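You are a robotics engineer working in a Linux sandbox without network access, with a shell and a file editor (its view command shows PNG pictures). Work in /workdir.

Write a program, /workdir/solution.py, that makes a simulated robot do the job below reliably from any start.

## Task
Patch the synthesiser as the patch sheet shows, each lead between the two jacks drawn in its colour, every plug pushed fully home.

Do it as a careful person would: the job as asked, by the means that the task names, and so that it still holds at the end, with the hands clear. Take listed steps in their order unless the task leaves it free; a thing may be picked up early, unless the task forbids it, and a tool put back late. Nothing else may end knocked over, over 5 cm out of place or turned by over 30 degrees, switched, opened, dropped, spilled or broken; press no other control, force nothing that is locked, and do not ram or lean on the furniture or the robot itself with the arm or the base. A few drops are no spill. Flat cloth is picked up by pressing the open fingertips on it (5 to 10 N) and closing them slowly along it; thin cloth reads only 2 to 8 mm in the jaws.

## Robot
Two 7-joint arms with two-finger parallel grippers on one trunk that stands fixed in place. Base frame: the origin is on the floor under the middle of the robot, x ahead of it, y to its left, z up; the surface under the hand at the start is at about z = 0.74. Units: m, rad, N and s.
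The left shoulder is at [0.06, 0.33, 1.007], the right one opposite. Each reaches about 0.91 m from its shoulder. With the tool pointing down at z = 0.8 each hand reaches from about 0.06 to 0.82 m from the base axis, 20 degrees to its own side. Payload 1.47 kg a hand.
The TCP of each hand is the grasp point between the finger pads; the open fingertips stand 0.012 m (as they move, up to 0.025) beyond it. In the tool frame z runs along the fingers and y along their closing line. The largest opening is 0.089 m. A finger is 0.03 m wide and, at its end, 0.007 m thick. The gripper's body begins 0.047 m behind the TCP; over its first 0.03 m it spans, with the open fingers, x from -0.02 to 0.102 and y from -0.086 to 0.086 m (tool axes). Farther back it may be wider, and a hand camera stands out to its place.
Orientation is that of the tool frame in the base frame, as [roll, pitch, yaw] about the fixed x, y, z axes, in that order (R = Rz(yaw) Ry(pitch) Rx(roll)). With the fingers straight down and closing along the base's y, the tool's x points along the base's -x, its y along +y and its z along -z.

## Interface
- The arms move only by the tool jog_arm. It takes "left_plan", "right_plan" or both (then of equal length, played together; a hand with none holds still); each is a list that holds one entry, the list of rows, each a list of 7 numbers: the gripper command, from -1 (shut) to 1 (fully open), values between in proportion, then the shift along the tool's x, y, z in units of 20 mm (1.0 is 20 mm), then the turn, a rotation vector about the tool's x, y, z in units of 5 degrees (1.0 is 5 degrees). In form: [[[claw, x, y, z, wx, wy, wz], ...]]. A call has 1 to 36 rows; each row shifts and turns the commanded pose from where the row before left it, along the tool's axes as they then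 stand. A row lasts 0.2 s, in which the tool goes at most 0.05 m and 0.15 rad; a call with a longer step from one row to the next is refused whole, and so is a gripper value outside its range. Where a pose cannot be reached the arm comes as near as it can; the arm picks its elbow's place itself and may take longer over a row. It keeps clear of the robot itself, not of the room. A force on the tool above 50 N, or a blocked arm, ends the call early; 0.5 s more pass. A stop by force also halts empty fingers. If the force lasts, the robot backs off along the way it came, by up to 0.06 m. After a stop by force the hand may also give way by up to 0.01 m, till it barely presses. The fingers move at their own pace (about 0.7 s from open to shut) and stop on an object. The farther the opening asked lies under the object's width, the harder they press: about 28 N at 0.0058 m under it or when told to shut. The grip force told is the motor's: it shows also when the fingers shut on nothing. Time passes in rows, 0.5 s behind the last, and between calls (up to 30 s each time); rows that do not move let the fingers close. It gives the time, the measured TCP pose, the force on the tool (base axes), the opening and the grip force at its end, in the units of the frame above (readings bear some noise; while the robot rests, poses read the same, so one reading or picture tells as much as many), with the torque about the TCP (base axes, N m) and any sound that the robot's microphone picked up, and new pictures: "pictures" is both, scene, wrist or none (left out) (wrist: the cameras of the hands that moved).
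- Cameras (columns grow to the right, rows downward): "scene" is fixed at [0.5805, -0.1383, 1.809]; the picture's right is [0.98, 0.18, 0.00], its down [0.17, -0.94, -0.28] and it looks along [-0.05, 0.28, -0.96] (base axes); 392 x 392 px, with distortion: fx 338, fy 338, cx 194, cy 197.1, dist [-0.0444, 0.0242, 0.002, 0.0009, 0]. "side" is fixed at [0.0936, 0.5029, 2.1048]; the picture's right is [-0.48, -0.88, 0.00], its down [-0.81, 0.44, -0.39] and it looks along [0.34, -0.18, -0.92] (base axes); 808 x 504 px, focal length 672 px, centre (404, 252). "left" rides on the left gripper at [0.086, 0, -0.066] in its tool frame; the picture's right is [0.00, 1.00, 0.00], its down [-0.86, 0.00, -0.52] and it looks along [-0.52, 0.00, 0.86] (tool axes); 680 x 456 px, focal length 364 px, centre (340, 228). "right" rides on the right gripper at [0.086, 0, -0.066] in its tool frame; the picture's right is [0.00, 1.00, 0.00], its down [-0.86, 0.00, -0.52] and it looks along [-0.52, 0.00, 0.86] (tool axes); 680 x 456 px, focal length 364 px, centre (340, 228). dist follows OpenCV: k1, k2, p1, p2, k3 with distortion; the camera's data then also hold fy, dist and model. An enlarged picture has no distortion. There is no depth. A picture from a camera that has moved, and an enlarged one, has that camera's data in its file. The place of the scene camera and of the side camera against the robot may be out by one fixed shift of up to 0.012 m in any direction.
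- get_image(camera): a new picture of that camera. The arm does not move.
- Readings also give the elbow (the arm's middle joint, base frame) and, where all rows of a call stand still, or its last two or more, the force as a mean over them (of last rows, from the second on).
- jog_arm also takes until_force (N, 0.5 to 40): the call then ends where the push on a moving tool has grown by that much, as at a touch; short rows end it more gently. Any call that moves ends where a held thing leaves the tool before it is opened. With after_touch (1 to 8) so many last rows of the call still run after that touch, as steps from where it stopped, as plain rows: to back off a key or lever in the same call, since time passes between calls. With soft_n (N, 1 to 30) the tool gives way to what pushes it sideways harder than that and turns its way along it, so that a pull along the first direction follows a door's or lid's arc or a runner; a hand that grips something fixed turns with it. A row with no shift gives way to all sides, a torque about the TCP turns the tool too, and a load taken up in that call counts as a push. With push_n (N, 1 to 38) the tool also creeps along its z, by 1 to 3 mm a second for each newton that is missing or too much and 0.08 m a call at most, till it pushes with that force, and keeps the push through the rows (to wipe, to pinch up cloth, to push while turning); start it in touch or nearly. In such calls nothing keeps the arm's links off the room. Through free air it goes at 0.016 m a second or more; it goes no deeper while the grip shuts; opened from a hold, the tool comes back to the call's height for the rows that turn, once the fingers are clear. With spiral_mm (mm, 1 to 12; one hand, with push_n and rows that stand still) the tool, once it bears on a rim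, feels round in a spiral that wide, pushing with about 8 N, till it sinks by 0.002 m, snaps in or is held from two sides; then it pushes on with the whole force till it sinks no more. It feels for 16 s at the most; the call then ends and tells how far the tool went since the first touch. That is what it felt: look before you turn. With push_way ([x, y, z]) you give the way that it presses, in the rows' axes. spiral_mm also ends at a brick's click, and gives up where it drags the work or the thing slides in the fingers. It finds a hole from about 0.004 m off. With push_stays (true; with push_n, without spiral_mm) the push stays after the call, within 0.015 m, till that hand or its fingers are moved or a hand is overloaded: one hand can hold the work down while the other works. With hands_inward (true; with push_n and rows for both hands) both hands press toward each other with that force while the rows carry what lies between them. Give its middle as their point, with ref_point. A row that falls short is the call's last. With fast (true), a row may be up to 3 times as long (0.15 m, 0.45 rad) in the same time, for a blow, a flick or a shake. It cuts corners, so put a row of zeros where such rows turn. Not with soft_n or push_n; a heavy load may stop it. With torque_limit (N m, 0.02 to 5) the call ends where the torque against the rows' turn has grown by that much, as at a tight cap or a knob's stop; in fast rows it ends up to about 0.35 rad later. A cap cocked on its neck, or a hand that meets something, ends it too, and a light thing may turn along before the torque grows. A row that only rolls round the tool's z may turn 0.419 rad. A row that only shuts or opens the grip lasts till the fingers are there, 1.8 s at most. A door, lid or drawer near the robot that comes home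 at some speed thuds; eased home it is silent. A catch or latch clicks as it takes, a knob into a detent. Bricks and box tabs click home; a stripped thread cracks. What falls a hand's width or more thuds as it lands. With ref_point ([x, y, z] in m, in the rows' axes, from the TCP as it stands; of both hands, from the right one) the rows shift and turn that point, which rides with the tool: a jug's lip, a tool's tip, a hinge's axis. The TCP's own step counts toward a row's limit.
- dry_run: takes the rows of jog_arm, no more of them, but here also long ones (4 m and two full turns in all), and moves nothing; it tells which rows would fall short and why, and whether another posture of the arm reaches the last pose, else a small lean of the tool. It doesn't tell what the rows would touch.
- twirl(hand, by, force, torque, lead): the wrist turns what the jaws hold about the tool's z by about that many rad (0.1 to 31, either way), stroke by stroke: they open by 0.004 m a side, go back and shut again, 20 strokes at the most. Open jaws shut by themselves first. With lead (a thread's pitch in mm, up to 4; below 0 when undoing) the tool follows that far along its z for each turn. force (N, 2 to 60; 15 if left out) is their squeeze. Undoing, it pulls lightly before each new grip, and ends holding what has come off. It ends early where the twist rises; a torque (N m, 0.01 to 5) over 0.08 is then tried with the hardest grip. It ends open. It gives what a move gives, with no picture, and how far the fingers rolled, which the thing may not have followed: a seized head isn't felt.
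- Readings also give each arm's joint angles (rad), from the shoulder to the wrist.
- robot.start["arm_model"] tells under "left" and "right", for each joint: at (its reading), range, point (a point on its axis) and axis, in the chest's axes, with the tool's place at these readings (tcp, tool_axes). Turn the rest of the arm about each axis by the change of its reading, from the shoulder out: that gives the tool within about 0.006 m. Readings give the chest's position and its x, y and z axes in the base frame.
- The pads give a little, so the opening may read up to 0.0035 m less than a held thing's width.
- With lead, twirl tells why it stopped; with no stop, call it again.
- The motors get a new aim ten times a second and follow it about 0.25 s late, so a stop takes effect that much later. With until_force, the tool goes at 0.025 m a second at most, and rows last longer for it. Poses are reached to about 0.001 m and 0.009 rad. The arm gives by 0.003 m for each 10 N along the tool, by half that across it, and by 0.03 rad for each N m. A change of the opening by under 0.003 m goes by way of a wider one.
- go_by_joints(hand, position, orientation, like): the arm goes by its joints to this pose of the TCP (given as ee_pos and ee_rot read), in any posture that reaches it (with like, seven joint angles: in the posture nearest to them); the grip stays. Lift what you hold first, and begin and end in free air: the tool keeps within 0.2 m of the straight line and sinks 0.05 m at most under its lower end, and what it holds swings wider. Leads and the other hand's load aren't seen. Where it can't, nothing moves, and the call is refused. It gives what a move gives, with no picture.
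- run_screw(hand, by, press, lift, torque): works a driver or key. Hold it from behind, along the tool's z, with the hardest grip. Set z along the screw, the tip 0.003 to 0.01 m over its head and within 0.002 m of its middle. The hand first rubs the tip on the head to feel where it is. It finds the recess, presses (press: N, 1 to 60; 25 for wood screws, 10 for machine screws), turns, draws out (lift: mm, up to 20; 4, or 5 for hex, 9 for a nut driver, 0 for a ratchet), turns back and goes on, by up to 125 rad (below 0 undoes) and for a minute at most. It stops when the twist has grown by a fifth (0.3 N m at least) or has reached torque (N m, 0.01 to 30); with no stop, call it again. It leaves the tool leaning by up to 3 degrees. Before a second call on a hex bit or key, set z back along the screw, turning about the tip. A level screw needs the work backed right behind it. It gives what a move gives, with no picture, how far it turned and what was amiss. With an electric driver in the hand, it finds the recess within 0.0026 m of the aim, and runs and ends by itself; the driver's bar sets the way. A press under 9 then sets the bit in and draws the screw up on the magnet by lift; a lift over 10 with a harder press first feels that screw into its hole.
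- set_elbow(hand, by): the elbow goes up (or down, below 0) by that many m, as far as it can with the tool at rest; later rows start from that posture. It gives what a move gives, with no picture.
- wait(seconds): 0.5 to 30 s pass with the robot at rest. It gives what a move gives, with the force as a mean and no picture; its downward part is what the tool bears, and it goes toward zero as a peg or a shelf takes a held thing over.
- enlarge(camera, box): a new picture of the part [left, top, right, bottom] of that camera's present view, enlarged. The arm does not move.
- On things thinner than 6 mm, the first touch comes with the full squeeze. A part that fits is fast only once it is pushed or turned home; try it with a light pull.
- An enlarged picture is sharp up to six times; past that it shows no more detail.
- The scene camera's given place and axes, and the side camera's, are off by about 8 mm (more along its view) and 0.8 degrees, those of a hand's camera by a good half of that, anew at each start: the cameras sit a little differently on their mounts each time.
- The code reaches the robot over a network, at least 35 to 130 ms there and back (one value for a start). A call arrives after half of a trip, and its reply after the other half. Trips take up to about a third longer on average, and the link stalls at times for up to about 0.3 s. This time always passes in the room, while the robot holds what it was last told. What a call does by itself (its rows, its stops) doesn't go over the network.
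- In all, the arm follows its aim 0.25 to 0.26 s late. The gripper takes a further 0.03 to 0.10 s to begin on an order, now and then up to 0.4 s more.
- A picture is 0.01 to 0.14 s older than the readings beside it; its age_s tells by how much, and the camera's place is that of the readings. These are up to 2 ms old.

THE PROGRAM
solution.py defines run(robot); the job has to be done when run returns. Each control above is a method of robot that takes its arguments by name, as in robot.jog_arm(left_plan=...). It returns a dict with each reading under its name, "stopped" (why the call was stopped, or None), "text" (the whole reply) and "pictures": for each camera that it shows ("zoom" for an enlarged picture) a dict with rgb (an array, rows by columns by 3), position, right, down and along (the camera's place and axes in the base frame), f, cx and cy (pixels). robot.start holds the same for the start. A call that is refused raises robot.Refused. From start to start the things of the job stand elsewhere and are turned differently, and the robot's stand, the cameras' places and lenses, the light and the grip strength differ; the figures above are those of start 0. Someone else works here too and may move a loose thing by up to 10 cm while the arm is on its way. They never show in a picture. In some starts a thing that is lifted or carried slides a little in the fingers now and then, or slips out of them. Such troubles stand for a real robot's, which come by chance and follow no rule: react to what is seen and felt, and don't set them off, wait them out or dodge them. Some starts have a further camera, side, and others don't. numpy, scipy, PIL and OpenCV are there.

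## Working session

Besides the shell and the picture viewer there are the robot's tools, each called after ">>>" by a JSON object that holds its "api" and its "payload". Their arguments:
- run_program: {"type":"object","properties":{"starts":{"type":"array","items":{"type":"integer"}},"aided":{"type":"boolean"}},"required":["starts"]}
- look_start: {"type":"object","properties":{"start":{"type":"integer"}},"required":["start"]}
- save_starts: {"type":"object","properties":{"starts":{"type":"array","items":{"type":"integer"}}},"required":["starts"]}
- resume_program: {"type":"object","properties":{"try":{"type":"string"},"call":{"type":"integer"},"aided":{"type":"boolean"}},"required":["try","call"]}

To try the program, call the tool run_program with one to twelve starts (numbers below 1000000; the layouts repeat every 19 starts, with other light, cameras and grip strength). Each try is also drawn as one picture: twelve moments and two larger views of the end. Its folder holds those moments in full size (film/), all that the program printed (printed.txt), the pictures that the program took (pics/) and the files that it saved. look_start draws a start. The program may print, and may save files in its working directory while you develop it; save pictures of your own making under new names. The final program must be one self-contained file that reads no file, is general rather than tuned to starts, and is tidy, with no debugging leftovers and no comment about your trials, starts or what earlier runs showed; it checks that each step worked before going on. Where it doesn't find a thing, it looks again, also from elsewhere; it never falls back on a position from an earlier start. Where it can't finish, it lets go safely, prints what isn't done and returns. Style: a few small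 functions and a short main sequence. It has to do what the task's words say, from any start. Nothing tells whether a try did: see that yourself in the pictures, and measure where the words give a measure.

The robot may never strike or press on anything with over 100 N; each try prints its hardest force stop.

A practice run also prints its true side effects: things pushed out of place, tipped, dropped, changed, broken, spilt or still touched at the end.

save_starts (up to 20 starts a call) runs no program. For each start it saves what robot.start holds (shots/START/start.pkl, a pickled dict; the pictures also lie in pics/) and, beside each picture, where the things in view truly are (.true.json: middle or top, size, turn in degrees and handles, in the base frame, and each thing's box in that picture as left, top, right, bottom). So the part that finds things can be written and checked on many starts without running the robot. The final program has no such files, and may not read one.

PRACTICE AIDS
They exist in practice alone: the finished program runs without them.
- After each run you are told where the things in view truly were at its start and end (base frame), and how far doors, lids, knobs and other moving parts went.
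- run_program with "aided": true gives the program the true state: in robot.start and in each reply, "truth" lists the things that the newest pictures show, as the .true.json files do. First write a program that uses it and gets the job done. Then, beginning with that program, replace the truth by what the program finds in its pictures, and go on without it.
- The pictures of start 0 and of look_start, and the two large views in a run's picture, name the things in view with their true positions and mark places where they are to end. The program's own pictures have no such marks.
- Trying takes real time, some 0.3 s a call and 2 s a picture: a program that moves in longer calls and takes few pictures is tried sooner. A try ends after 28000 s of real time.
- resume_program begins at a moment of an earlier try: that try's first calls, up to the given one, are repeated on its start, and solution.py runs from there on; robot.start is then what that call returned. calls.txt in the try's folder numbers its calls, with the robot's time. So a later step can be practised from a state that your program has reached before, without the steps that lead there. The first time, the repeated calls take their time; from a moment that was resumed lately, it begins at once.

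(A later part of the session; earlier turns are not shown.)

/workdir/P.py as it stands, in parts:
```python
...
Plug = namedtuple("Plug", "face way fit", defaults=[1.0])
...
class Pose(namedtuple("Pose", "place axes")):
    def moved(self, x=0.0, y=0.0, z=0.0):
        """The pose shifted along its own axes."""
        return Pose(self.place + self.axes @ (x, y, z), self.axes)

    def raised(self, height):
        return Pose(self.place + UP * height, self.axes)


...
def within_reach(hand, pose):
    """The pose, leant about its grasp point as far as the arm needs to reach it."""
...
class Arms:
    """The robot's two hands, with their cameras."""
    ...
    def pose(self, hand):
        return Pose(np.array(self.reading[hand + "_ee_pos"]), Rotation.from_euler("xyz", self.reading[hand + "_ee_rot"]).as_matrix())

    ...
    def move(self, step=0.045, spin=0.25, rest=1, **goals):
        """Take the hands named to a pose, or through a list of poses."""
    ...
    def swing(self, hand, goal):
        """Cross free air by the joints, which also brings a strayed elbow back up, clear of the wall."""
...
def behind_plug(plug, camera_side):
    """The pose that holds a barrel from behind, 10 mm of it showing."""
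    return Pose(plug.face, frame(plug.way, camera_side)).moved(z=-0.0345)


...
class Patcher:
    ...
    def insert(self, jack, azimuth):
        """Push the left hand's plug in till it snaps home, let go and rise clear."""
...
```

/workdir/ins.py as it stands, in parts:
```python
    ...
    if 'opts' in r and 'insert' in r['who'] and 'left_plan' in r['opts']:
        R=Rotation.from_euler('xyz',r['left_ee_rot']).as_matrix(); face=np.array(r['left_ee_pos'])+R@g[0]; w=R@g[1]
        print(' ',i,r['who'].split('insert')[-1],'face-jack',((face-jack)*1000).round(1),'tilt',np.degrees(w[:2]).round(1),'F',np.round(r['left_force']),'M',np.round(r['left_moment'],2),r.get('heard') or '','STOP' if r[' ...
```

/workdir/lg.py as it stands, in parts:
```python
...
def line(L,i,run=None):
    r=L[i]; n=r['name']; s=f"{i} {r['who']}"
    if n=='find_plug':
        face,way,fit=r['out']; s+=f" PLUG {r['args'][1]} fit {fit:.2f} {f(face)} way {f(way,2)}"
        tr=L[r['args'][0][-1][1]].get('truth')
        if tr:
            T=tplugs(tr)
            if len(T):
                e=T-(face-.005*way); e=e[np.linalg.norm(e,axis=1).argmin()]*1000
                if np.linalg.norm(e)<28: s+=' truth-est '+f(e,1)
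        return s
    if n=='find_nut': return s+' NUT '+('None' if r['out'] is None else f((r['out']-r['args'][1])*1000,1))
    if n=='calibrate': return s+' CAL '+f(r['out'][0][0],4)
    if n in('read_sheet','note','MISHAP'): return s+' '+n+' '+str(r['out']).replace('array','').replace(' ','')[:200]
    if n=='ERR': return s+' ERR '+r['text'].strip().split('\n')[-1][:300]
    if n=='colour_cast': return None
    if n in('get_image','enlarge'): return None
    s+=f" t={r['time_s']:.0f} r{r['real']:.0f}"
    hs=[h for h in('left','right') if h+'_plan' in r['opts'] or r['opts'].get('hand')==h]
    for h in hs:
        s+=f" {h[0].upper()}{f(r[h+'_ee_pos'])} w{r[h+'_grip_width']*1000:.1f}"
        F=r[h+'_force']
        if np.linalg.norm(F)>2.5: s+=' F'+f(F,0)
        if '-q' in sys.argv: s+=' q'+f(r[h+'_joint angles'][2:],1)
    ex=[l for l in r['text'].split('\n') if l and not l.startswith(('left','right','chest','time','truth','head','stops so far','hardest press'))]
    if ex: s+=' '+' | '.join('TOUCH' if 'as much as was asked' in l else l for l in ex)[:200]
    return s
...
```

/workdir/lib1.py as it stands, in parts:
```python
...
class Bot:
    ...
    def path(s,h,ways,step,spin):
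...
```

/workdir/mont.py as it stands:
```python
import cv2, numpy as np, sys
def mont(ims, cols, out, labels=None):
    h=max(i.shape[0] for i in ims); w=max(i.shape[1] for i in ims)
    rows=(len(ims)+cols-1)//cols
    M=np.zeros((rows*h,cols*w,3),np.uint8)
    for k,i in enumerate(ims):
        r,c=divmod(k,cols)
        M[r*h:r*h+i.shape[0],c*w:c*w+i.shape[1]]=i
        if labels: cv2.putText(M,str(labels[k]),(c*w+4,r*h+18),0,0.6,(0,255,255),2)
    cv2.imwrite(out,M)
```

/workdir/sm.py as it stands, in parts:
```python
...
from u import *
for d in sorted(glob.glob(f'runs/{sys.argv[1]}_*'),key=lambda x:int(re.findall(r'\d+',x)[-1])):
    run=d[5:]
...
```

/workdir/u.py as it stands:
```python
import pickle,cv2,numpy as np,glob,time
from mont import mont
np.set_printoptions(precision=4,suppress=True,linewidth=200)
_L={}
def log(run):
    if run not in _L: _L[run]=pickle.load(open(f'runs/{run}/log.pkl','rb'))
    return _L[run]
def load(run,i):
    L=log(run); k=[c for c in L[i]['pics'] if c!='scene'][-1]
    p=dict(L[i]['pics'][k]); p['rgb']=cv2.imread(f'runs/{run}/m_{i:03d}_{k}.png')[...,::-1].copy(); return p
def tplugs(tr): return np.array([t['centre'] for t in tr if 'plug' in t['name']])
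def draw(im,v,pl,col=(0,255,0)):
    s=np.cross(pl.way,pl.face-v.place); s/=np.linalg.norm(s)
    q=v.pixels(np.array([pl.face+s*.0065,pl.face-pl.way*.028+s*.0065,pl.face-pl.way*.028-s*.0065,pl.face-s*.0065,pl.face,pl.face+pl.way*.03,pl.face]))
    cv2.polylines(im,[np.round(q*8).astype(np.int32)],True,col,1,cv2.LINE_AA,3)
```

View /workdir/v/a.png

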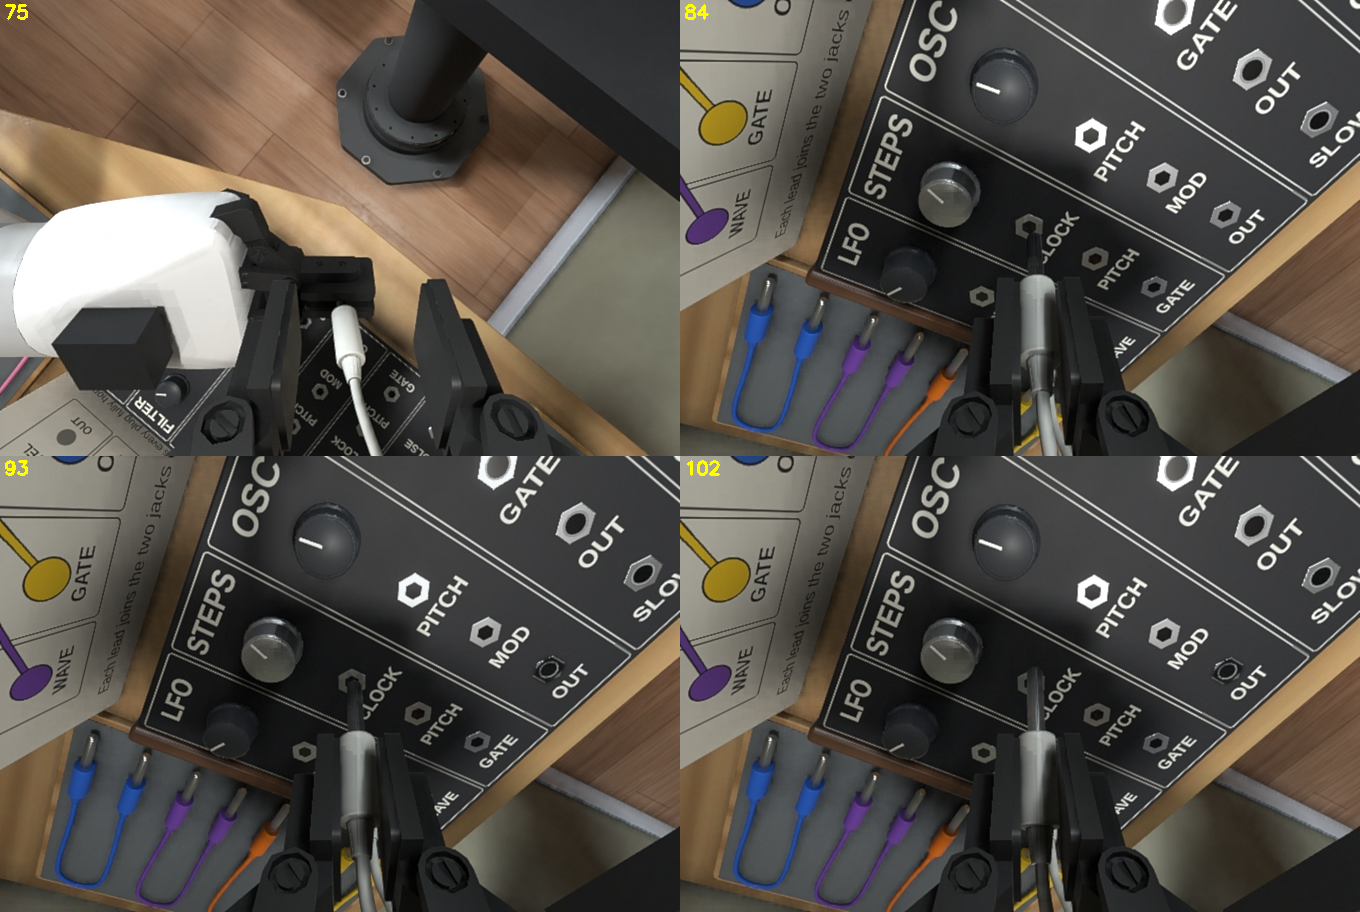

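```bash
cd /workdir && cat > hov.py <<'E'
# hov.py NNN : true plug centre in L frame at hover vs believed
import sys,re
from u import *
from scipy.spatial.transform import Rotation as Rot
for d in sorted(glob.glob(f'runs/{sys.argv[1]}_*'),key=lambda x:int(re.findall(r'\d+',x)[-1])):
    run=d[5:]; L=log(run); out=[]
    for i,r in enumerate(L):
        if 'left_ee_pos' in r: last=r
        if r['name']=='note' and r['who']=='insert': g=r['out'][1]
        if r['name']=='get_image' and 'insert' in r['who'] and r.get('truth'):
            T=tplugs(r['truth'])
            if not len(T): continue
            R=Rot.from_euler('xyz',last['left_ee_rot']).as_matrix(); e=((T-last['left_ee_pos'])@R-(g[0]-.005*g[1]))*1000
            e=e[np.linalg.norm(e,axis=1).argmin()]
            if np.linalg.norm(e)<20: out.append(f"{i}:{e[0]:.0f},{e[1]:.0f},{e[2]:.0f}".replace('-0','0'))
    print(run[4:],' '.join(out[:16]))
E
python3 hov.py 011; python3 lg.py 011_start13 240 256 | cut -c1-190;  python3 lg.py 011_start13 404 416 | cut -c1-190;  python3 lg.py 011_start12 430 452 | cut -c1-190
```

```text
start2 67:0,0,1 84:0,0,0 127:0,0,0 144:0,0,0 194:-1,0,1 211:0,0,-1 261:-1,-1,1 278:0,1,1 329:0,0,1 346:0,0,0
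start4 67:0,0,1 84:0,0,1 127:0,0,2 144:-1,0,0 195:0,0,1 212:0,0,-1 262:0,0,0 279:0,0,1 329:1,0,1 346:0,0,0
start6 81:0,1,0 98:0,0,0 141:1,0,-1 158:0,0,0 208:0,0,0 225:0,0,0 278:-1,0,0 295:0,0,1 345:0,0,0 362:0,0,0
start7 67:0,0,2 84:0,0,0 127:0,0,2 144:0,0,0 153:1,0,-2 162:0,0,-2 171:1,-1,-2 180:0,0,-4 233:0,0,3 242:0,0,1 251:0,-1,0 260:0,0,-1 269:-1,0,-2 325:0,0,2 334:2,0,0 343:4,0,-1
start9 67:0,0,1 84:0,0,0 130:0,0,2 147:0,0,0 197:0,0,3 214:0,0,1 265:0,0,2 275:2,0,-5 292:0,0,2 342:0,0,0 359:0,1,0
start10 67:0,0,1 84:0,0,0 93:1,0,-1 102:3,0,-2 112:7,0,-6 122:7,0,-9 169:1,1,1 186:0,0,0 236:0,1,1 253:0,0,1 304:0,0,2 321:0,0,-1 371:0,0,1 388:0,0,-1
start12 67:0,0,2 84:0,0,0 127:0,0,0 144:0,0,-1 194:1,0,2 211:0,0,2 261:0,0,0 278:0,0,1 328:0,0,1 345:0,1,0
start13 67:0,0,1 84:0,0,1 127:0,0,0 144:0,1,0 195:0,0,1 212:-1,0,0 321:-1,0,0 338:0,0,1
240 pass_to_right.grip t=387 r2 L(0.569,-0.110,1.222) w39.8
241 pass_to_right.move t=389 r3 L(0.494,0.090,1.119) w39.8
242 present.move t=392 r4 R(0.633,-0.143,1.153) w5.7
243 take.swing t=395 r4 L(0.546,-0.131,1.253) w39.8
244 take.move t=396 r1 L(0.561,-0.133,1.233) w39.8
246 take PLUG yellow fit 0.46 (0.612,-0.130,1.161) way (0.94,-0.02,-0.34) truth-est (1.3,-0.7,-0.5)
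247 take.move t=400 r4 L(0.579,-0.128,1.172) w39.8
248 take.pinch.grip t=401 r2 L(0.579,-0.129,1.172) w12.9
249 take.grip t=402 r2 R(0.633,-0.142,1.153) w34.7
250 take.move t=403 r1 R(0.633,-0.198,1.153) w34.7
251 catch.move t=405 r3 L(0.579,-0.130,1.237) w12.9 R(0.538,-0.218,0.936) w69.9
253 catch PLUG yellow fit 0.31 (0.540,-0.107,0.978) way (0.15,-0.19,-0.97)
254 catch MISHAP ("theyellowlead'slooseplugwasnotseen",)
255 catch.move t=408 r3 L(0.578,-0.130,1.236) w12.9 R(0.538,-0.220,0.935) w69.9
404 lead note ('pink',)
405 fetch.search.lying_plug PLUG pink fit 0.54 (0.415,0.292,0.743) way (-0.98,-0.14,0.16)
406 fetch.search.lying_plug PLUG pink fit 0.39 (0.615,-0.097,0.751) way (-0.99,0.04,-0.11)
407 fetch.search.swing t=635 r4 L(0.552,0.377,1.020) w25.7
408 fetch.search.move t=636 r1 L(0.551,0.375,0.932) w25.7
410 fetch.search.lying_plug PLUG pink fit 0.58 (0.417,0.290,0.747) way (-0.99,-0.12,0.11)
411 fetch.search.lying_plug PLUG pink fit 0.55 (0.430,0.290,0.770) way (-0.99,-0.10,0.00)
412 fetch.move t=643 r4 L(0.439,0.292,0.826) w29.8
414 fetch PLUG pink fit 0.30 (0.411,0.290,0.735) way (-0.97,-0.13,0.21)
415 fetch MISHAP ('thepinkleadisnolongerwhereitwasseen',)
430 take.move t=656 r1 L(0.600,-0.181,1.230) w39.9
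432 take PLUG pink fit 0.67 (0.652,-0.172,1.159) way (0.94,0.01,-0.34)
433 take.move t=659 r3 L(0.621,-0.173,1.173) w39.9
434 take.pinch.grip t=660 r2 L(0.620,-0.173,1.173) w12.8
435 take.grip t=661 r2 R(0.672,-0.193,1.152) w34.4
436 take.move t=662 r1 R(0.672,-0.248,1.153) w34.4
437 catch.move t=664 r3 L(0.618,-0.181,1.235) w12.8 R(0.578,-0.270,0.934) w70.2
439 catch PLUG pink fit 0.38 (0.577,-0.154,0.972) way (0.09,0.39,-0.92)
440 catch MISHAP ("thepinklead'slooseplugwasnotseen",)
441 catch.move t=667 r3 L(0.619,-0.180,1.236) w12.8 R(0.578,-0.270,0.936) w70.2
443 catch PLUG pink fit 0.38 (0.575,-0.164,0.964) way (0.07,0.25,-0.97)
444 catch MISHAP ("thepinklead'slooseplugwasnotseen",)
445 catch.move t=669 r2 L(0.619,-0.181,1.236) w12.8 R(0.579,-0.271,0.935) w70.2
447 catch PLUG pink fit 0.44 (0.576,-0.172,0.956) way (0.04,-0.02,-1.00)
448 catch.move t=672 r2 R(0.576,-0.222,0.934) w70.2
450 catch PLUG pink fit 0.61 (0.576,-0.167,0.962) way (0.02,0.15,-0.99)
451 catch.pinch_shaft.move t=674 r2 R(0.576,-0.173,0.936) w70.2
```

```bash
cd /workdir && cat > sh.py <<'E'
# sh.py NNN cols s:i s:i ... 
import sys
from u import *
ims=[cv2.imread(glob.glob(f"runs/{sys.argv[1]}_start{a.split(':')[0]}/m_{int(a.split(':')[1]):03d}_*.png")[0]) for a in sys.argv[3:]]
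c=int(sys.argv[2])
if c>2: ims=[cv2.resize(i,None,fx=2/c,fy=2/c,interpolation=cv2.INTER_AREA) for i in ims]
mont(ims,c,'v/a.png',sys.argv[3:])
E
python3 sh.py 011 3 13:252 13:268 13:501 13:409 13:413 12:438 12:446 6:60 6:67
```

```text
(no output)
```

View /workdir/v/a.png

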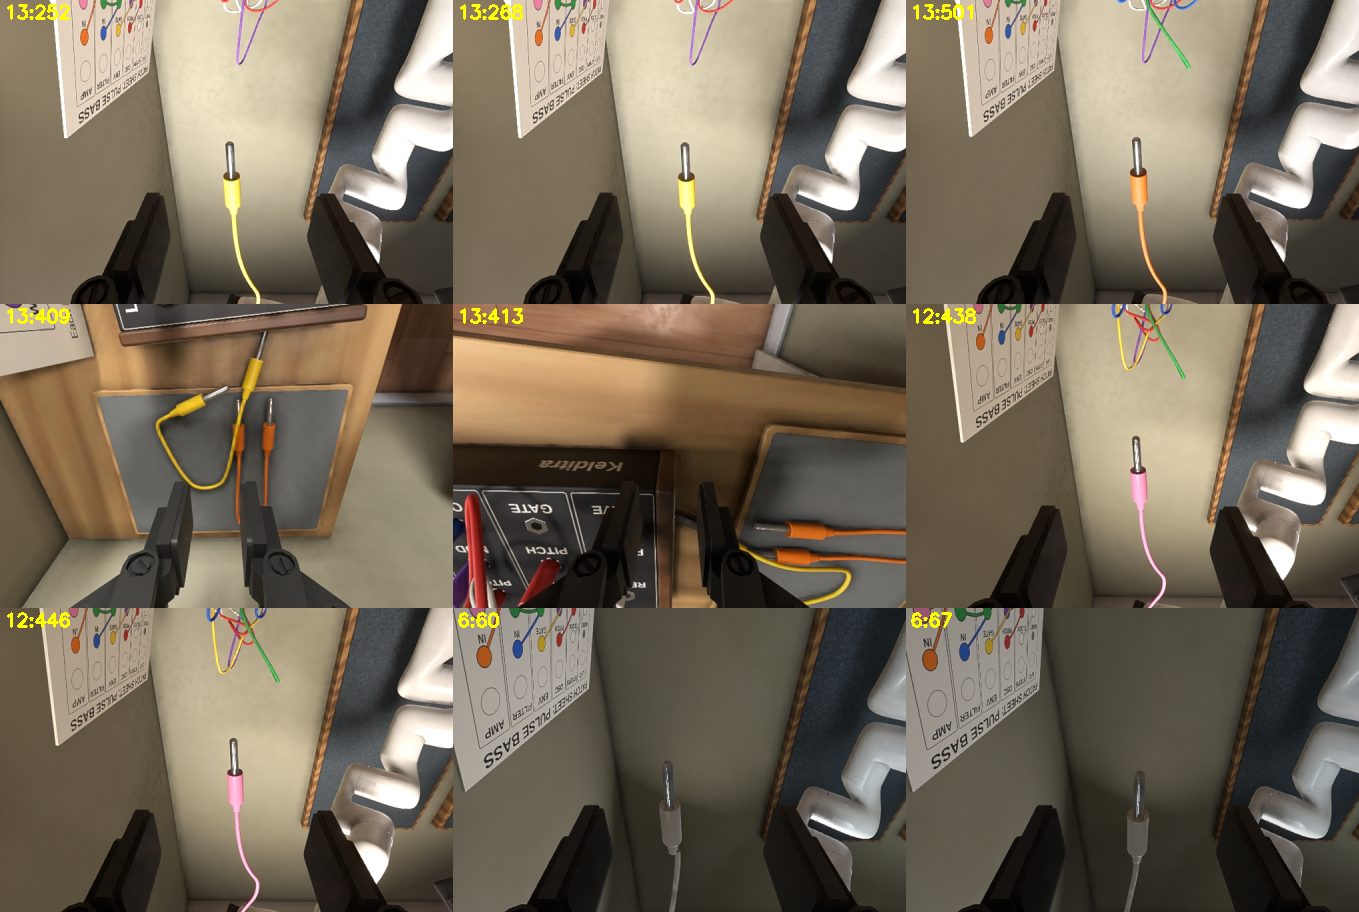

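```bash
cd /workdir && python3 - <<'E'
from u import *
def crop(s,i):
    im=cv2.imread(glob.glob(f'runs/011_start{s}/m_{i:03d}_*.png')[0])[190:456,310:400]
    im=(255*(im/255.)**.6).astype(np.uint8)
    return cv2.resize(im,None,fx=2.2,fy=2.2,interpolation=cv2.INTER_CUBIC)
ids=[67,84,93,186,253,576,585]
mont([crop(10,i) for i in ids],7,'v/a.png',[str(i) for i in ids])
E
python3 lg.py 011_start10 563 590 | cut -c1-190; python3 lg.py 011_start9 263 280 | cut -c1-250
```

```text
563 insert.grip t=898 r3 L(0.538,0.069,0.824) w25.1 F(-2,0,3)
564 insert.move t=900 r11 L(0.539,0.068,1.022) w25.7
565 take.swing t=906 r6 L(0.451,-0.068,1.034) w25.7
566 take.move t=906 r1 L(0.451,-0.068,1.010) w39.6
568 take PLUG orange fit 0.79 (0.454,-0.073,0.918) way (-0.34,-0.47,-0.82)
569 take.move t=910 r3 L(0.465,-0.058,0.947) w39.6
570 take.pinch.grip t=911 r3 L(0.465,-0.058,0.947) w13.0
571 take.grip t=912 r2 R(0.451,-0.086,0.903) w34.8
572 take.move t=914 r3 R(0.489,-0.124,0.904) w34.8
573 move t=917 r7 L(0.614,0.021,0.966) w13.0 R(0.555,-0.276,1.020) w34.8
574 insert note [([0.6132,0.0201,0.7906]),[([-0.,-0.,0.0345]),([0.0017,-0.,1.]),1.0],[-60]]
575 insert.move t=919 r3 L(0.613,0.021,0.869) w13.0
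577 insert NUT (-1.0,0.8,0.0)
578 insert.move t=920 r2 L(0.613,0.020,0.859) w13.0
579 insert.push t=937 r36 L(0.614,0.026,0.852) w13.0 F(-3,-0,9) the left tool went since the first touch: [0.0005, 0.0066, -0.0005]
580 insert.move t=940 r5 L(0.614,0.023,0.959) w13.0
581 insert MISHAP ('aplugdidnotgohome',)
582 move t=940 r2 L(0.613,0.020,0.965) w13.0 R(0.555,-0.274,1.020) w34.8
583 insert note [([0.6132,0.0201,0.7906]),[([-0.,-0.,0.0345]),([0.0017,-0.,1.]),1.0],[-60]]
584 insert.move t=942 r3 L(0.614,0.019,0.870) w13.0
586 insert NUT (-1.2,0.8,0.0)
587 insert.move t=943 r3 L(0.613,0.020,0.859) w13.0
588 insert.push t=961 r37 L(0.607,0.019,0.849) w13.0 F(2,-3,6) the left tool went since the first touch: [-0.0059, -0.0011, -0.0031]
589 insert.move t=963 r4 L(0.612,0.024,0.959) w13.0
263 insert note [([0.5446,0.2182,0.7905]),[([-0.0009,0.,0.0331]),([-0.0042,0.,1.]),1.0],[115]]
264 insert.move t=409 r5 L(0.543,0.220,0.869) w13.0
266 insert NUT (0.2,-0.3,0.0)
267 insert.move t=410 r4 L(0.544,0.218,0.855) w13.0
268 insert.push t=415 r16 L(0.545,0.219,0.827) w13.0 the left tool went since the first touch: [0.0008, 0.0, -0.0162] | stopped in row 3 (left hand): it sank and bears again, or is held from two sides; the commanded pose is now the measured one
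269 insert.push t=416 r5 L(0.546,0.217,0.820) w13.0 F(-9,2,22)
270 insert.move t=419 r12 L(0.544,0.221,0.953) w13.0
271 insert MISHAP ('aplugdidnotgohome',)
272 move t=420 r4 L(0.544,0.220,1.023) w13.0 R(0.458,0.063,0.904) w6.0
273 insert note [([0.5446,0.2182,0.7905]),[([-0.0009,0.,0.0331]),([-0.0042,0.,1.]),1.0],[115]]
274 insert.move t=422 r8 L(0.544,0.216,0.868) w13.0
276 insert NUT (0.2,-0.8,0.0)
277 insert.move t=424 r4 L(0.543,0.220,0.858) w13.0
278 insert.push t=429 r19 L(0.545,0.218,0.819) w13.0 the left tool went since the first touch: [0.0006, -0.0007, -0.0175] | heard: snap | stopped in row 3 (left hand): it sank and bears again, or is held from two sides; the commanded pose is now the 
279 insert.grip t=430 r4 L(0.545,0.218,0.819) w25.5 F(-1,-0,3)
```

View /workdir/v/a.png

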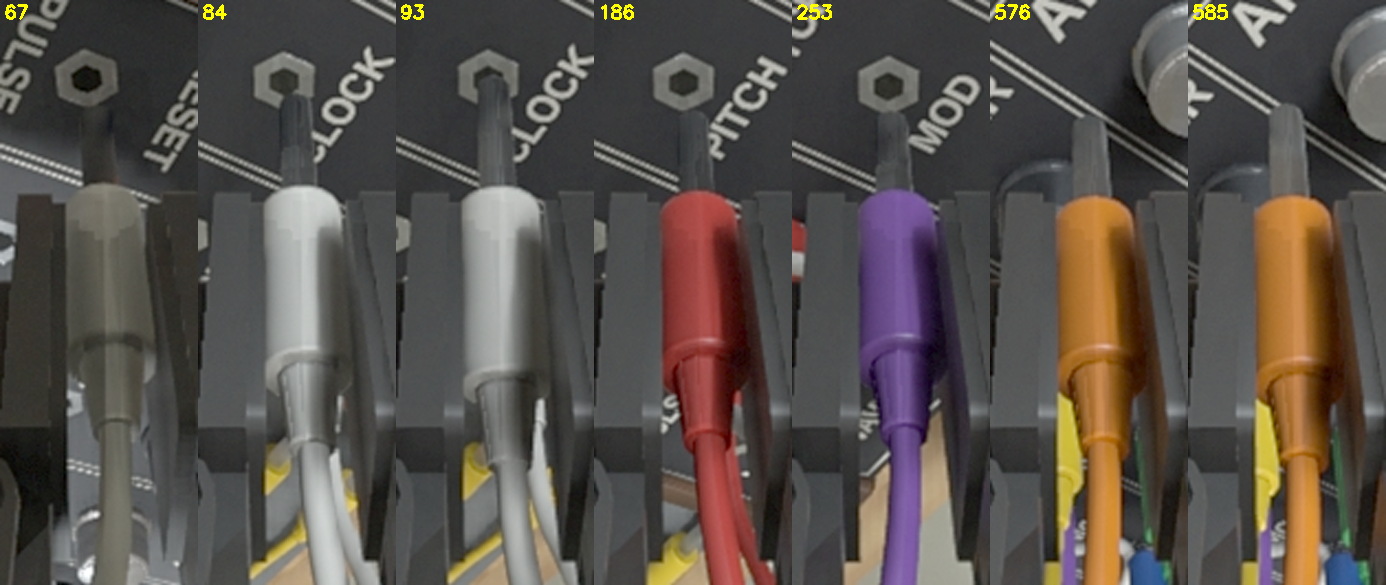

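```bash
cd /workdir && cat > mvd.py <<'E'
# mvd.py NNN : when seated plugs moved; forces; stops
import sys,re
from u import *
for d in sorted(glob.glob(f'runs/{sys.argv[1]}_*'),key=lambda x:int(re.findall(r'\d+',x)[-1])):
    run=d[5:]; L=log(run); prev=None; out=[]
    for i,r in enumerate(L):
        if r.get('truth') and r['pics']:
            T=tplugs(r['truth'])
            if len(T): T=T[np.abs(T[:,2]-.795)<.0015]
            if len(T):
                if prev is not None:
                    e=[(T-p)[np.linalg.norm(T-p,axis=1).argmin()] for p in prev[1]]
                    e=np.array(e); n=np.linalg.norm(e,axis=1)
                    if n.min()>.0012: out.append(f"{prev[0]}->{i} moved {(e[n.argmin()]*1000).round()[:2]}")
                prev=(i,T)
        if 'left_force' in r and 'push' not in r['who'] and 'feel' not in r['who']:
            for h in('left','right'):
                if np.linalg.norm(r[h+'_force'])>5.5: out.append(f"{i} {r['who'][-14:]} {h[0]}F{np.round(r[h+'_force'])}")
            if r['stopped']: out.append(f"{i} {r['who'][-14:]} STOP {r['stopped'][:60]}")
    print(run[4:],'; '.join(out[:12]))
E
python3 mvd.py 011; python3 sm.py 011 60 | sed -n '/start10/,/start12/p' | tail -12; python3 sh.py 011 3 10:553 10:556 10:559 10:567 10:576 10:594
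```

```text
start2 
start4 
start6 
start7 127->135 moved [-22.  -8.]; 233->242 moved [-2.  0.]
start9 
start10 559->567 moved [  3. -12.]
start12 
start13 
   588 orange went [-5.9 -1.1 -3.1] NOSNAP
   590 orange insert: a plug did not go home
   595 orange nut None
   597 orange went [ 2.1 -5.6 -6.8] NOSNAP
   600 orange insert: a plug did not go home
   605 orange nut [3.2 0.5 0. ]
   607 orange went [ 0.2  1.6 -7. ] NOSNAP
   610 orange insert: a plug did not go home
   615 orange nut None
   617 orange went [14.7  8.5 -3.9] NOSNAP
   620 orange insert.move: the left hand fell short of its goal
== 011_start12 S=(0.56,0.09) n=549 t=828 real=20min elbow 0.265@161 leads 8 mishaps 2Traceback (most recent call last):
  File "/workdir/sh.py", line 4, in <module>
    ims=[cv2.imread(glob.glob(f"runs/{sys.argv[1]}_start{a.split(':')[0]}/m_{int(a.split(':')[1]):03d}_*.png")[0]) for a in sys.argv[3:]]
                    ~~~~~~~~~~~~~~~~~~~~~~~~~~~~~~~~~~~~~~~~~~~~~~~~~~~~~~~~~~~~~~~~~~~~~~~~~~~~~~~~~~~~~~~~~~^^^
IndexError: list index out of range
```

```bash
cd /workdir && python3 lg.py 011_start10 555 567 | cut -c1-150; python3 - <<'E'
from u import *
L=log('011_start10')
for i,r in enumerate(L):
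    if r.get('stopped') and 'sank' not in r['stopped'] and 'as much' not in r['stopped']: print(i,r['who'],r['stopped'][:150],r['left_force'])
for i in (559,567,576):
    T=tplugs(L[i]['truth']); print(i,T[np.abs(T[:,2]-.795)<.005][:,:2].round(3).tolist())
E
python3 - <<'E'
import sys; sys.path.insert(0,'/workdir')
from u import *
d='/workdir/runs/011_start10/'
print(sorted(glob.glob(d+'film/*'))[-4:])
ims=[cv2.imread(d+'m_559_left.png'),cv2.imread(d+'m_567_left.png'),cv2.imread(d+'m_626_scene.png') if glob.glob(d+'m_626_scene.png') else cv2.imread(sorted(glob.glob(d+'m_*'))[-1]),cv2.imread(d+'m_576_left.png')]
ims=[cv2.resize(i,None,fx=456/i.shape[0],fy=456/i.shape[0]) for i in ims]
mont(ims,2,'/workdir/v/a.png',['559','567','end','576'])
E
```

```text
555 pinch_shaft.pinch.grip t=885 r2 R(0.589,-0.137,0.940) w6.2
556 move t=888 r6 L(0.539,0.068,1.024) w12.8 R(0.450,-0.086,0.902) w6.2
557 insert note [([0.5371,0.07,0.7906]),[([0.0018,-0.,0.0341]),([0.0027,-0.,1.]),1.0],[115]]
558 insert.move t=890 r6 L(0.537,0.069,0.869) w12.8
560 insert NUT (0.2,-0.5,0.0)
561 insert.move t=892 r4 L(0.538,0.069,0.859) w12.8
562 insert.push t=897 r18 L(0.539,0.068,0.823) w12.8 the left tool went since the first touch: [0.0004, 0.0, -0.0183] | heard: snap | stopped in row 3
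563 insert.grip t=898 r3 L(0.538,0.069,0.824) w25.1 F(-2,0,3)
564 insert.move t=900 r11 L(0.539,0.068,1.022) w25.7
565 take.swing t=906 r6 L(0.451,-0.068,1.034) w25.7
566 take.move t=906 r1 L(0.451,-0.068,1.010) w39.6
598 advance.insert.push stopped in row 3 (left hand): the force on the tool passed its limit at 50 N (the readings are from after the stop); the commanded pose is now the mea [-0.6, 0.3, 0.5]
559 [[0.68, 0.182], [0.575, 0.27], [0.536, 0.27], [0.575, 0.17], [0.613, 0.171], [0.575, 0.221], [0.537, 0.22], [0.613, 0.121], [0.537, 0.17], [0.614, 0.071]]
567 [[0.642, 0.158], [0.555, 0.262], [0.517, 0.268], [0.541, 0.163], [0.578, 0.158], [0.548, 0.213], [0.51, 0.219], [0.571, 0.108], [0.503, 0.169], [0.564, 0.059]]
576 [[0.642, 0.158], [0.555, 0.262], [0.517, 0.268], [0.541, 0.163], [0.578, 0.158], [0.548, 0.213], [0.51, 0.219], [0.571, 0.108], [0.503, 0.169], [0.564, 0.059]]
['/workdir/runs/011_start10/film/08_518s.png', '/workdir/runs/011_start10/film/09_642s.png', '/workdir/runs/011_start10/film/10_883s.png', '/workdir/runs/011_start10/film/11_1033s.png']
```

View /workdir/v/a.png

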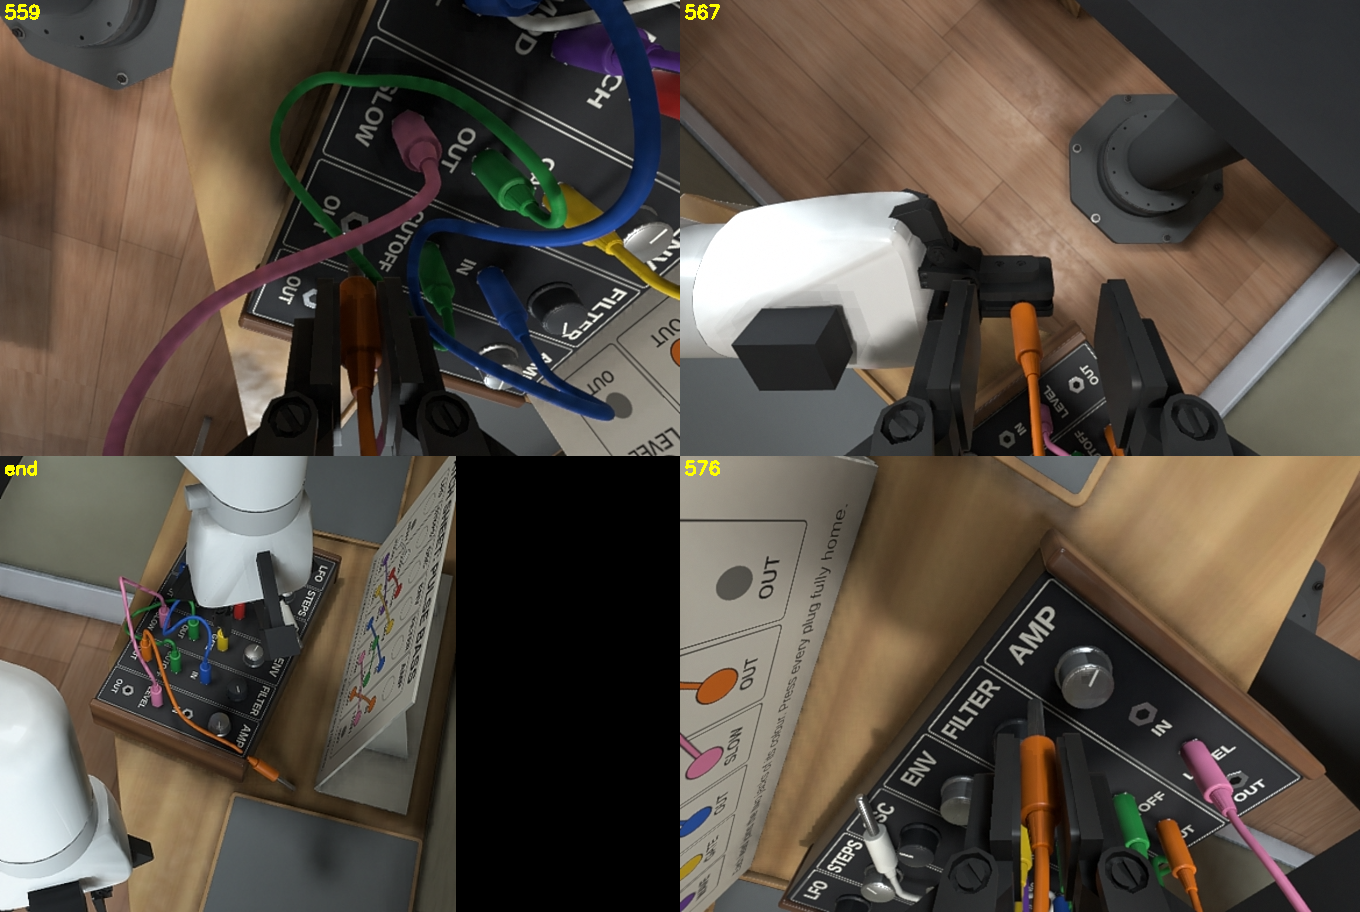

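```bash
cd /workdir && sed -n '96,106p' runs/011_start7/calls.txt | cut -c1-160; grep -n "" runs/011_start2/calls.txt | sed -n '98,103p' | cut -c1-140; python3 - <<'E'
from u import *
for s in (7,2,10):
    L=log(f'011_start{s}'); k=0
    for i,r in enumerate(L):
        if 'opts' in r:
            k+=1
            if i in (126,130,131,562,563,556): print(s,i,k,r['who'],round(r.get('time_s',0),1))
E
ls runs/011_start7/pics | head -5; ls runs/011_start2/pics | head -5; ls runs/011_start10/pics | head -5
```

```text
96 172.3 s get_image
97 173.4 s jog_arm
98 177.8 s jog_arm
99 178.7 s jog_arm
100 180.9 s jog_arm
101 186.7 s go_by_joints
102 187.6 s jog_arm
103 187.7 s get_image
104 190.6 s jog_arm
105 191.7 s jog_arm
106 192.9 s jog_arm
98:98 184.2 s jog_arm
99:99 185.2 s jog_arm
100:100 188.1 s jog_arm
101:101 194.5 s go_by_joints
102:102 195.4 s jog_arm
103:103 195.4 s get_image
7 126 95 advance.insert.move 172.3
7 130 98 advance.insert.push 177.8
7 131 99 advance.insert.grip 178.7
2 126 95 advance.insert.move 177.5
2 130 98 advance.insert.push 184.2
2 131 99 advance.insert.grip 185.2
10 126 93 advance.insert.push 240.7
10 130 96 patch_lead.let_go.grip 245.2
10 131 97 let_go.rise.move 246.2
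10 556 425 patch_lead.advance.move 888.2
10 562 429 advance.insert.push 896.8
10 563 430 advance.insert.grip 897.7
000_left.json
000_left.png
000_right.json
000_right.png
000_scene.json
000_left.json
000_left.png
000_right.json
000_right.png
000_scene.json
000_left.json
000_left.png
000_right.json
000_right.png
000_scene.json
```

```bash
cd /workdir && cp solution.py sol_011.py && (cat P.py; cat <<'E'

def run(robot):
    a=Arms(robot); a.opening={'left':0.026,'right':0}
    p=a.pose('left')
    def shot(k):
        s=p.place
        o=robot.get_image(camera='right'); cv2.imwrite(f'r{k}.png',o['pictures']['right']['rgb'][...,::-1])
        o=robot.get_image(camera='left'); cv2.imwrite(f'l{k}.png',o['pictures']['left']['rgb'][...,::-1])
        o=robot.enlarge(camera='scene',box=[150,130,250,230]); cv2.imwrite(f's{k}.png',o['pictures']['zoom']['rgb'][...,::-1])
        T=np.array([t['centre'] for t in o['truth'] if 'plug' in t['name']]); 
        return T[T[:,2]<.85][T[T[:,2]<.85][:,2]>.78].round(3).tolist()
    print(shot(0))
    for k,h in enumerate((.02,.04,.06,.08,.1,.12,.14,.16,.18,.2)):
        try: a.move(left=p.raised(h),step=.02,rest=2)
        except Mishap as m: print(m)
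        print(h,a.reading['left_force'],a.reading['right_force'],a.reading.get('heard'),shot(k+1) if k%2 else '')
E
) > solution.py
```

```text
(no output)
```

>>> {"api": "resume_program", "payload": {"try": "011_start7", "call": 99, "aided": true}}

```text
start 7: the program ran to its end; ended at 190 s after 28 calls; force stops 0; side effects: patch red a is still touched; picture: runs/012_start7/film.png
truly, at the start (base frame, m): synthesiser cable middle [0.718, -0.1, 0.751]; synthesiser cable plug middle [0.617, -0.083, 0.754], turned -90.0 degrees; synthesiser cable plug middle [0.617, -0.117, 0.754], turned -90.0 degrees; synthesiser cable middle [0.644, 0.553, 0.751]; synthesiser cable plug middle [0.626, 0.452, 0.754], turned -1.0 degrees; synthesiser cable plug middle [0.66, 0.452, 0.754], turned -1.0 degrees; synthesiser cable middle [0.718, -0.238, 0.751]; synthesiser cable plug middle [0.617, -0.221, 0.754], turned -90.0 degrees; synthesiser cable plug middle [0.617, -0.255, 0.754], turned -90.0 degrees; synthesiser cable middle [0.506, 0.554, 0.751]; synthesiser cable plug middle [0.488, 0.454, 0.754], turned -1.0 degrees; synthesiser cable plug middle [0.522, 0.454, 0.754], turned -1.0 degrees; synthesiser cable middle [0.713, 0.552, 0.751]; synthesiser cable plug middle [0.695, 0.451, 0.754], turned -1.0 degrees; synthesiser cable plug middle [0.729, 0.451, 0.754], turned -1.0 degrees; synthesiser cable middle [0.718, -0.169, 0.751]
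truly, at the end (base frame, m): synthesiser cable middle [0.511, 0.27, 0.866]; synthesiser cable plug middle [0.567, 0.26, 0.795], turned 112.0 degrees; synthesiser cable plug middle [0.529, 0.31, 0.795], turned 110.0 degrees; synthesiser cable middle [0.644, 0.553, 0.751]; synthesiser cable plug middle [0.626, 0.452, 0.754], turned -1.0 degrees; synthesiser cable plug middle [0.66, 0.452, 0.754], turned -1.0 degrees; synthesiser cable middle [0.503, 0.22, 0.933]; synthesiser cable plug middle [0.449, 0.12, 0.922], turned 27.0 degrees; synthesiser cable plug middle [0.529, 0.26, 0.795], turned 119.0 degrees; synthesiser cable middle [0.506, 0.554, 0.751]; synthesiser cable plug middle [0.488, 0.454, 0.754], turned -1.0 degrees; synthesiser cable plug middle [0.522, 0.454, 0.754], turned -1.0 degrees; synthesiser cable middle [0.713, 0.552, 0.751]; synthesiser cable plug middle [0.695, 0.451, 0.754], turned -1.0 degrees; synthesiser cable plug middle [0.729, 0.451, 0.754], turned -1.0 degrees; synthesiser cable middle [0.718, -0.169, 0.751]
[[0.567, 0.26, 0.795], [0.529, 0.31, 0.795], [0.529, 0.26, 0.795]]
0.02 [-3.4, -1.0, -0.4] [0.3, -0.4, -0.5] None 
0.04 [-2.3, 0.1, -0.1] [-0.4, -0.8, 0.7] None [[0.567, 0.26, 0.795], [0.529, 0.31, 0.795], [0.529, 0.26, 0.795]]
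0.06 [-0.4, -0.1, 0.9] [-0.2, 0.4, 0.2] None 
0.08 [0.4, -0.4, -0.1] [0.3, -0.2, -0.5] None [[0.567, 0.26, 0.795], [0.529, 0.31, 0.795], [0.529, 0.26, 0.795]]
0.1 [-0.3, 0.4, -0.8] [0.2, 0.9, -0.4] None 
0.12 [0.2, 0.9, -0.7] [0.2, 0.5, -0.6] None [[0.567, 0.26, 0.795], [0.529, 0.31, 0.795], [0.529, 0.26, 0.795]]
0.14 [-0.9, -0.1, 0.6] [-0.1, 0.4, 1.2] None 
0.16 [-0.4, 0.2, -0.1] [-0.5, 1.1, 0.9] None [[0.567, 0.26, 0.795], [0.529, 0.31, 0.795], [0.529, 0.26, 0.795]]
0.18 [0.0, -0.3, -0.5] [0.1, 0.1, -0.8] None 
0.2 [-0.1, 0.8, -0.2] [-0.8, -0.6, -0.2] None [[0.567, 0.26, 0.795], [0.529, 0.31, 0.795], [0.529, 0.26, 0.795]]
```

```bash
cd /workdir && python3 - <<'E'
from u import *
d='runs/012_start7/'
def g(n):
    f=glob.glob(d+n+'.png')+glob.glob(d+'*/'+n+'.png'); i=cv2.imread(f[0]); i=(255*(i/255.)**.75).astype(np.uint8); return cv2.resize(i,None,fx=304/i.shape[0],fy=304/i.shape[0],interpolation=cv2.INTER_AREA)
ns=['r0','r2','r4','l0','l2','l4','r6','l6','l10']
mont([g(n) for n in ns],3,'v/a.png',ns)
E
```

```text
(no output)
```

View /workdir/v/a.png

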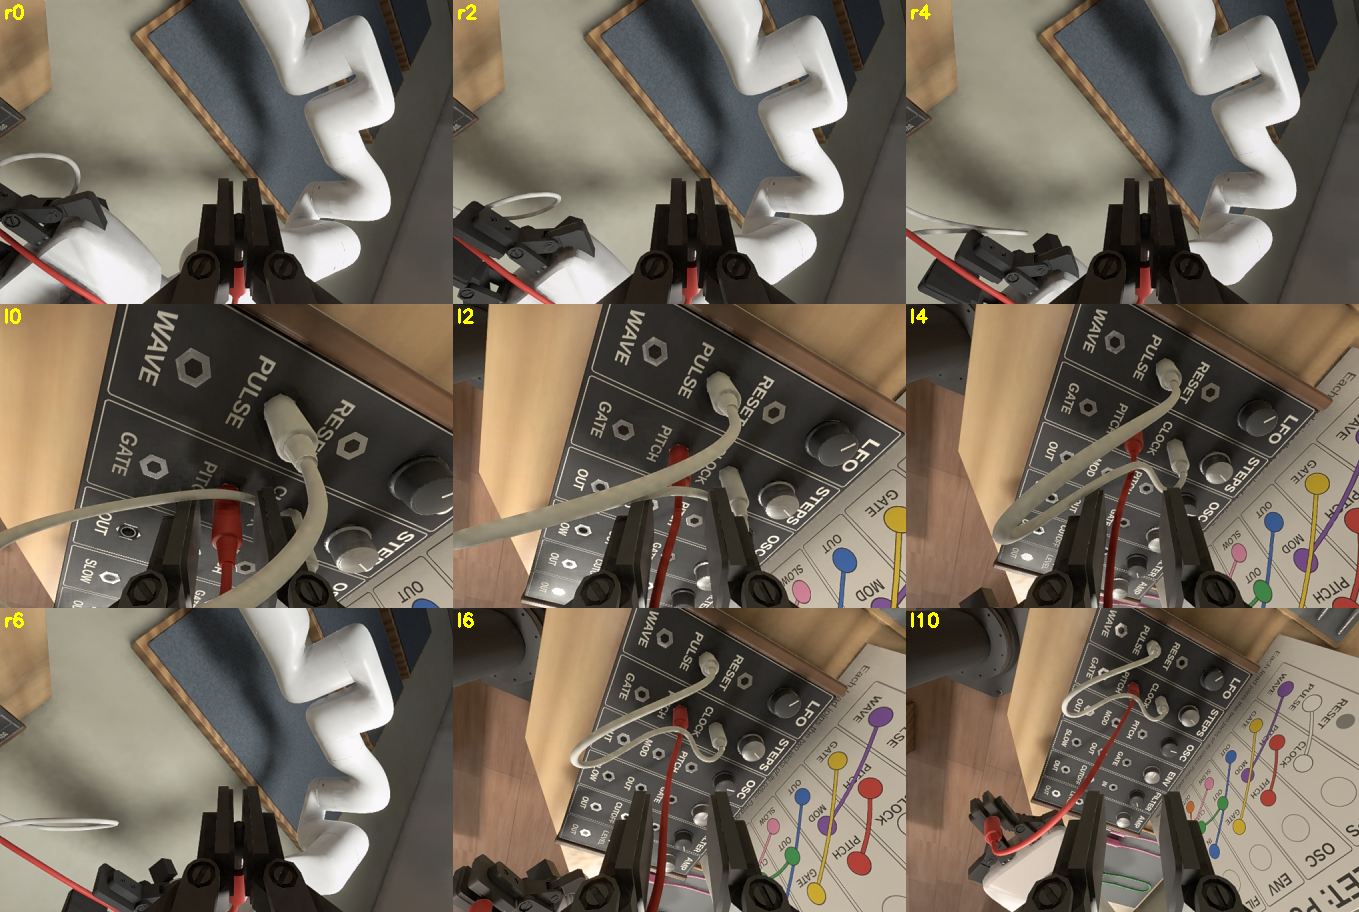

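```bash
cd /workdir && (cat P.py; cat <<'E'

def run(robot):
    a=Arms(robot); a.opening={'left':0.026,'right':0}
    pose=a.pose('left')
    def shot(k):
        o=robot.get_image(camera='left'); cv2.imwrite(f'l{k}.png',o['pictures']['left']['rgb'][...,::-1])
        T=np.array([t['centre'] for t in o['truth'] if 'plug' in t['name']]); 
        return T[T[:,2]<.85][T[T[:,2]<.85][:,2]>.78].round(3).tolist()
    a.move(left=[pose.raised(0.07), within_reach("left", pose.raised(0.2))], step=0.03, rest=0)
    print(a.reading['left_force'],a.reading.get('heard'),shot(1))
    right=a.pose('right'); camera_side = right.axes[:, 1] * np.sign(right.axes[2, 1])
    guess = right.moved(x=-0.021, z=0.012)
    watch = behind_plug(Plug(guess.place, right.axes[:, 0]), camera_side).moved(x=0.05, z=-0.04)
    a.swing("left", watch.moved(x=0.015, z=-0.02))
    print(a.reading['left_force'],a.reading.get('heard'),shot(2))
E
) > solution.py
```

```text
(no output)
```

>>> {"api": "resume_program", "payload": {"try": "011_start7", "call": 99, "aided": true}}

```text
start 7: the program ran to its end; ended at 186 s after 4 calls; force stops 0; side effects: patch red a is still touched; picture: runs/013_start7/film.png
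truly, at the start (base frame, m): synthesiser cable middle [0.718, -0.1, 0.751]; synthesiser cable plug middle [0.617, -0.083, 0.754], turned -90.0 degrees; synthesiser cable plug middle [0.617, -0.117, 0.754], turned -90.0 degrees; synthesiser cable middle [0.644, 0.553, 0.751]; synthesiser cable plug middle [0.626, 0.452, 0.754], turned -1.0 degrees; synthesiser cable plug middle [0.66, 0.452, 0.754], turned -1.0 degrees; synthesiser cable middle [0.718, -0.238, 0.751]; synthesiser cable plug middle [0.617, -0.221, 0.754], turned -90.0 degrees; synthesiser cable plug middle [0.617, -0.255, 0.754], turned -90.0 degrees; synthesiser cable middle [0.506, 0.554, 0.751]; synthesiser cable plug middle [0.488, 0.454, 0.754], turned -1.0 degrees; synthesiser cable plug middle [0.522, 0.454, 0.754], turned -1.0 degrees; synthesiser cable middle [0.713, 0.552, 0.751]; synthesiser cable plug middle [0.695, 0.451, 0.754], turned -1.0 degrees; synthesiser cable plug middle [0.729, 0.451, 0.754], turned -1.0 degrees; synthesiser cable middle [0.718, -0.169, 0.751]
truly, at the end (base frame, m): synthesiser cable middle [0.509, 0.269, 0.855]; synthesiser cable middle [0.644, 0.553, 0.751]; synthesiser cable plug middle [0.626, 0.452, 0.754], turned -1.0 degrees; synthesiser cable plug middle [0.66, 0.452, 0.754], turned -1.0 degrees; synthesiser cable middle [0.503, 0.22, 0.933]; synthesiser cable plug middle [0.449, 0.12, 0.922], turned 27.0 degrees; synthesiser cable middle [0.506, 0.554, 0.751]; synthesiser cable plug middle [0.488, 0.454, 0.754], turned -1.0 degrees; synthesiser cable plug middle [0.522, 0.454, 0.754], turned -1.0 degrees; synthesiser cable middle [0.713, 0.552, 0.751]; synthesiser cable plug middle [0.695, 0.451, 0.754], turned -1.0 degrees; synthesiser cable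 plug middle [0.729, 0.451, 0.754], turned -1.0 degrees; synthesiser cable middle [0.718, -0.169, 0.751]; synthesiser cable plug middle [0.617, -0.152, 0.754], turned -90.0 degrees; synthesiser cable plug middle [0.617, -0.186, 0.754], turned -90.0 degrees; synthesiser cable middle [0.575, 0.553, 0.751]
[-0.2, 1.5, -0.7] None [[0.567, 0.26, 0.795], [0.529, 0.31, 0.795], [0.529, 0.26, 0.795]]
[0.0, 0.5, -0.1] None []
```

```bash
cd /workdir && (cat P.py; cat <<'E'

def run(robot):
    o=robot.get_image(camera='scene')
    T=np.array([t['centre'] for t in o['truth'] if 'plug' in t['name']]); 
    print(T[T[:,2]<.85][T[T[:,2]<.85][:,2]>.78].round(3).tolist(), robot.start.get('left_force'))
E
) > solution.py
```

```text
(no output)
```

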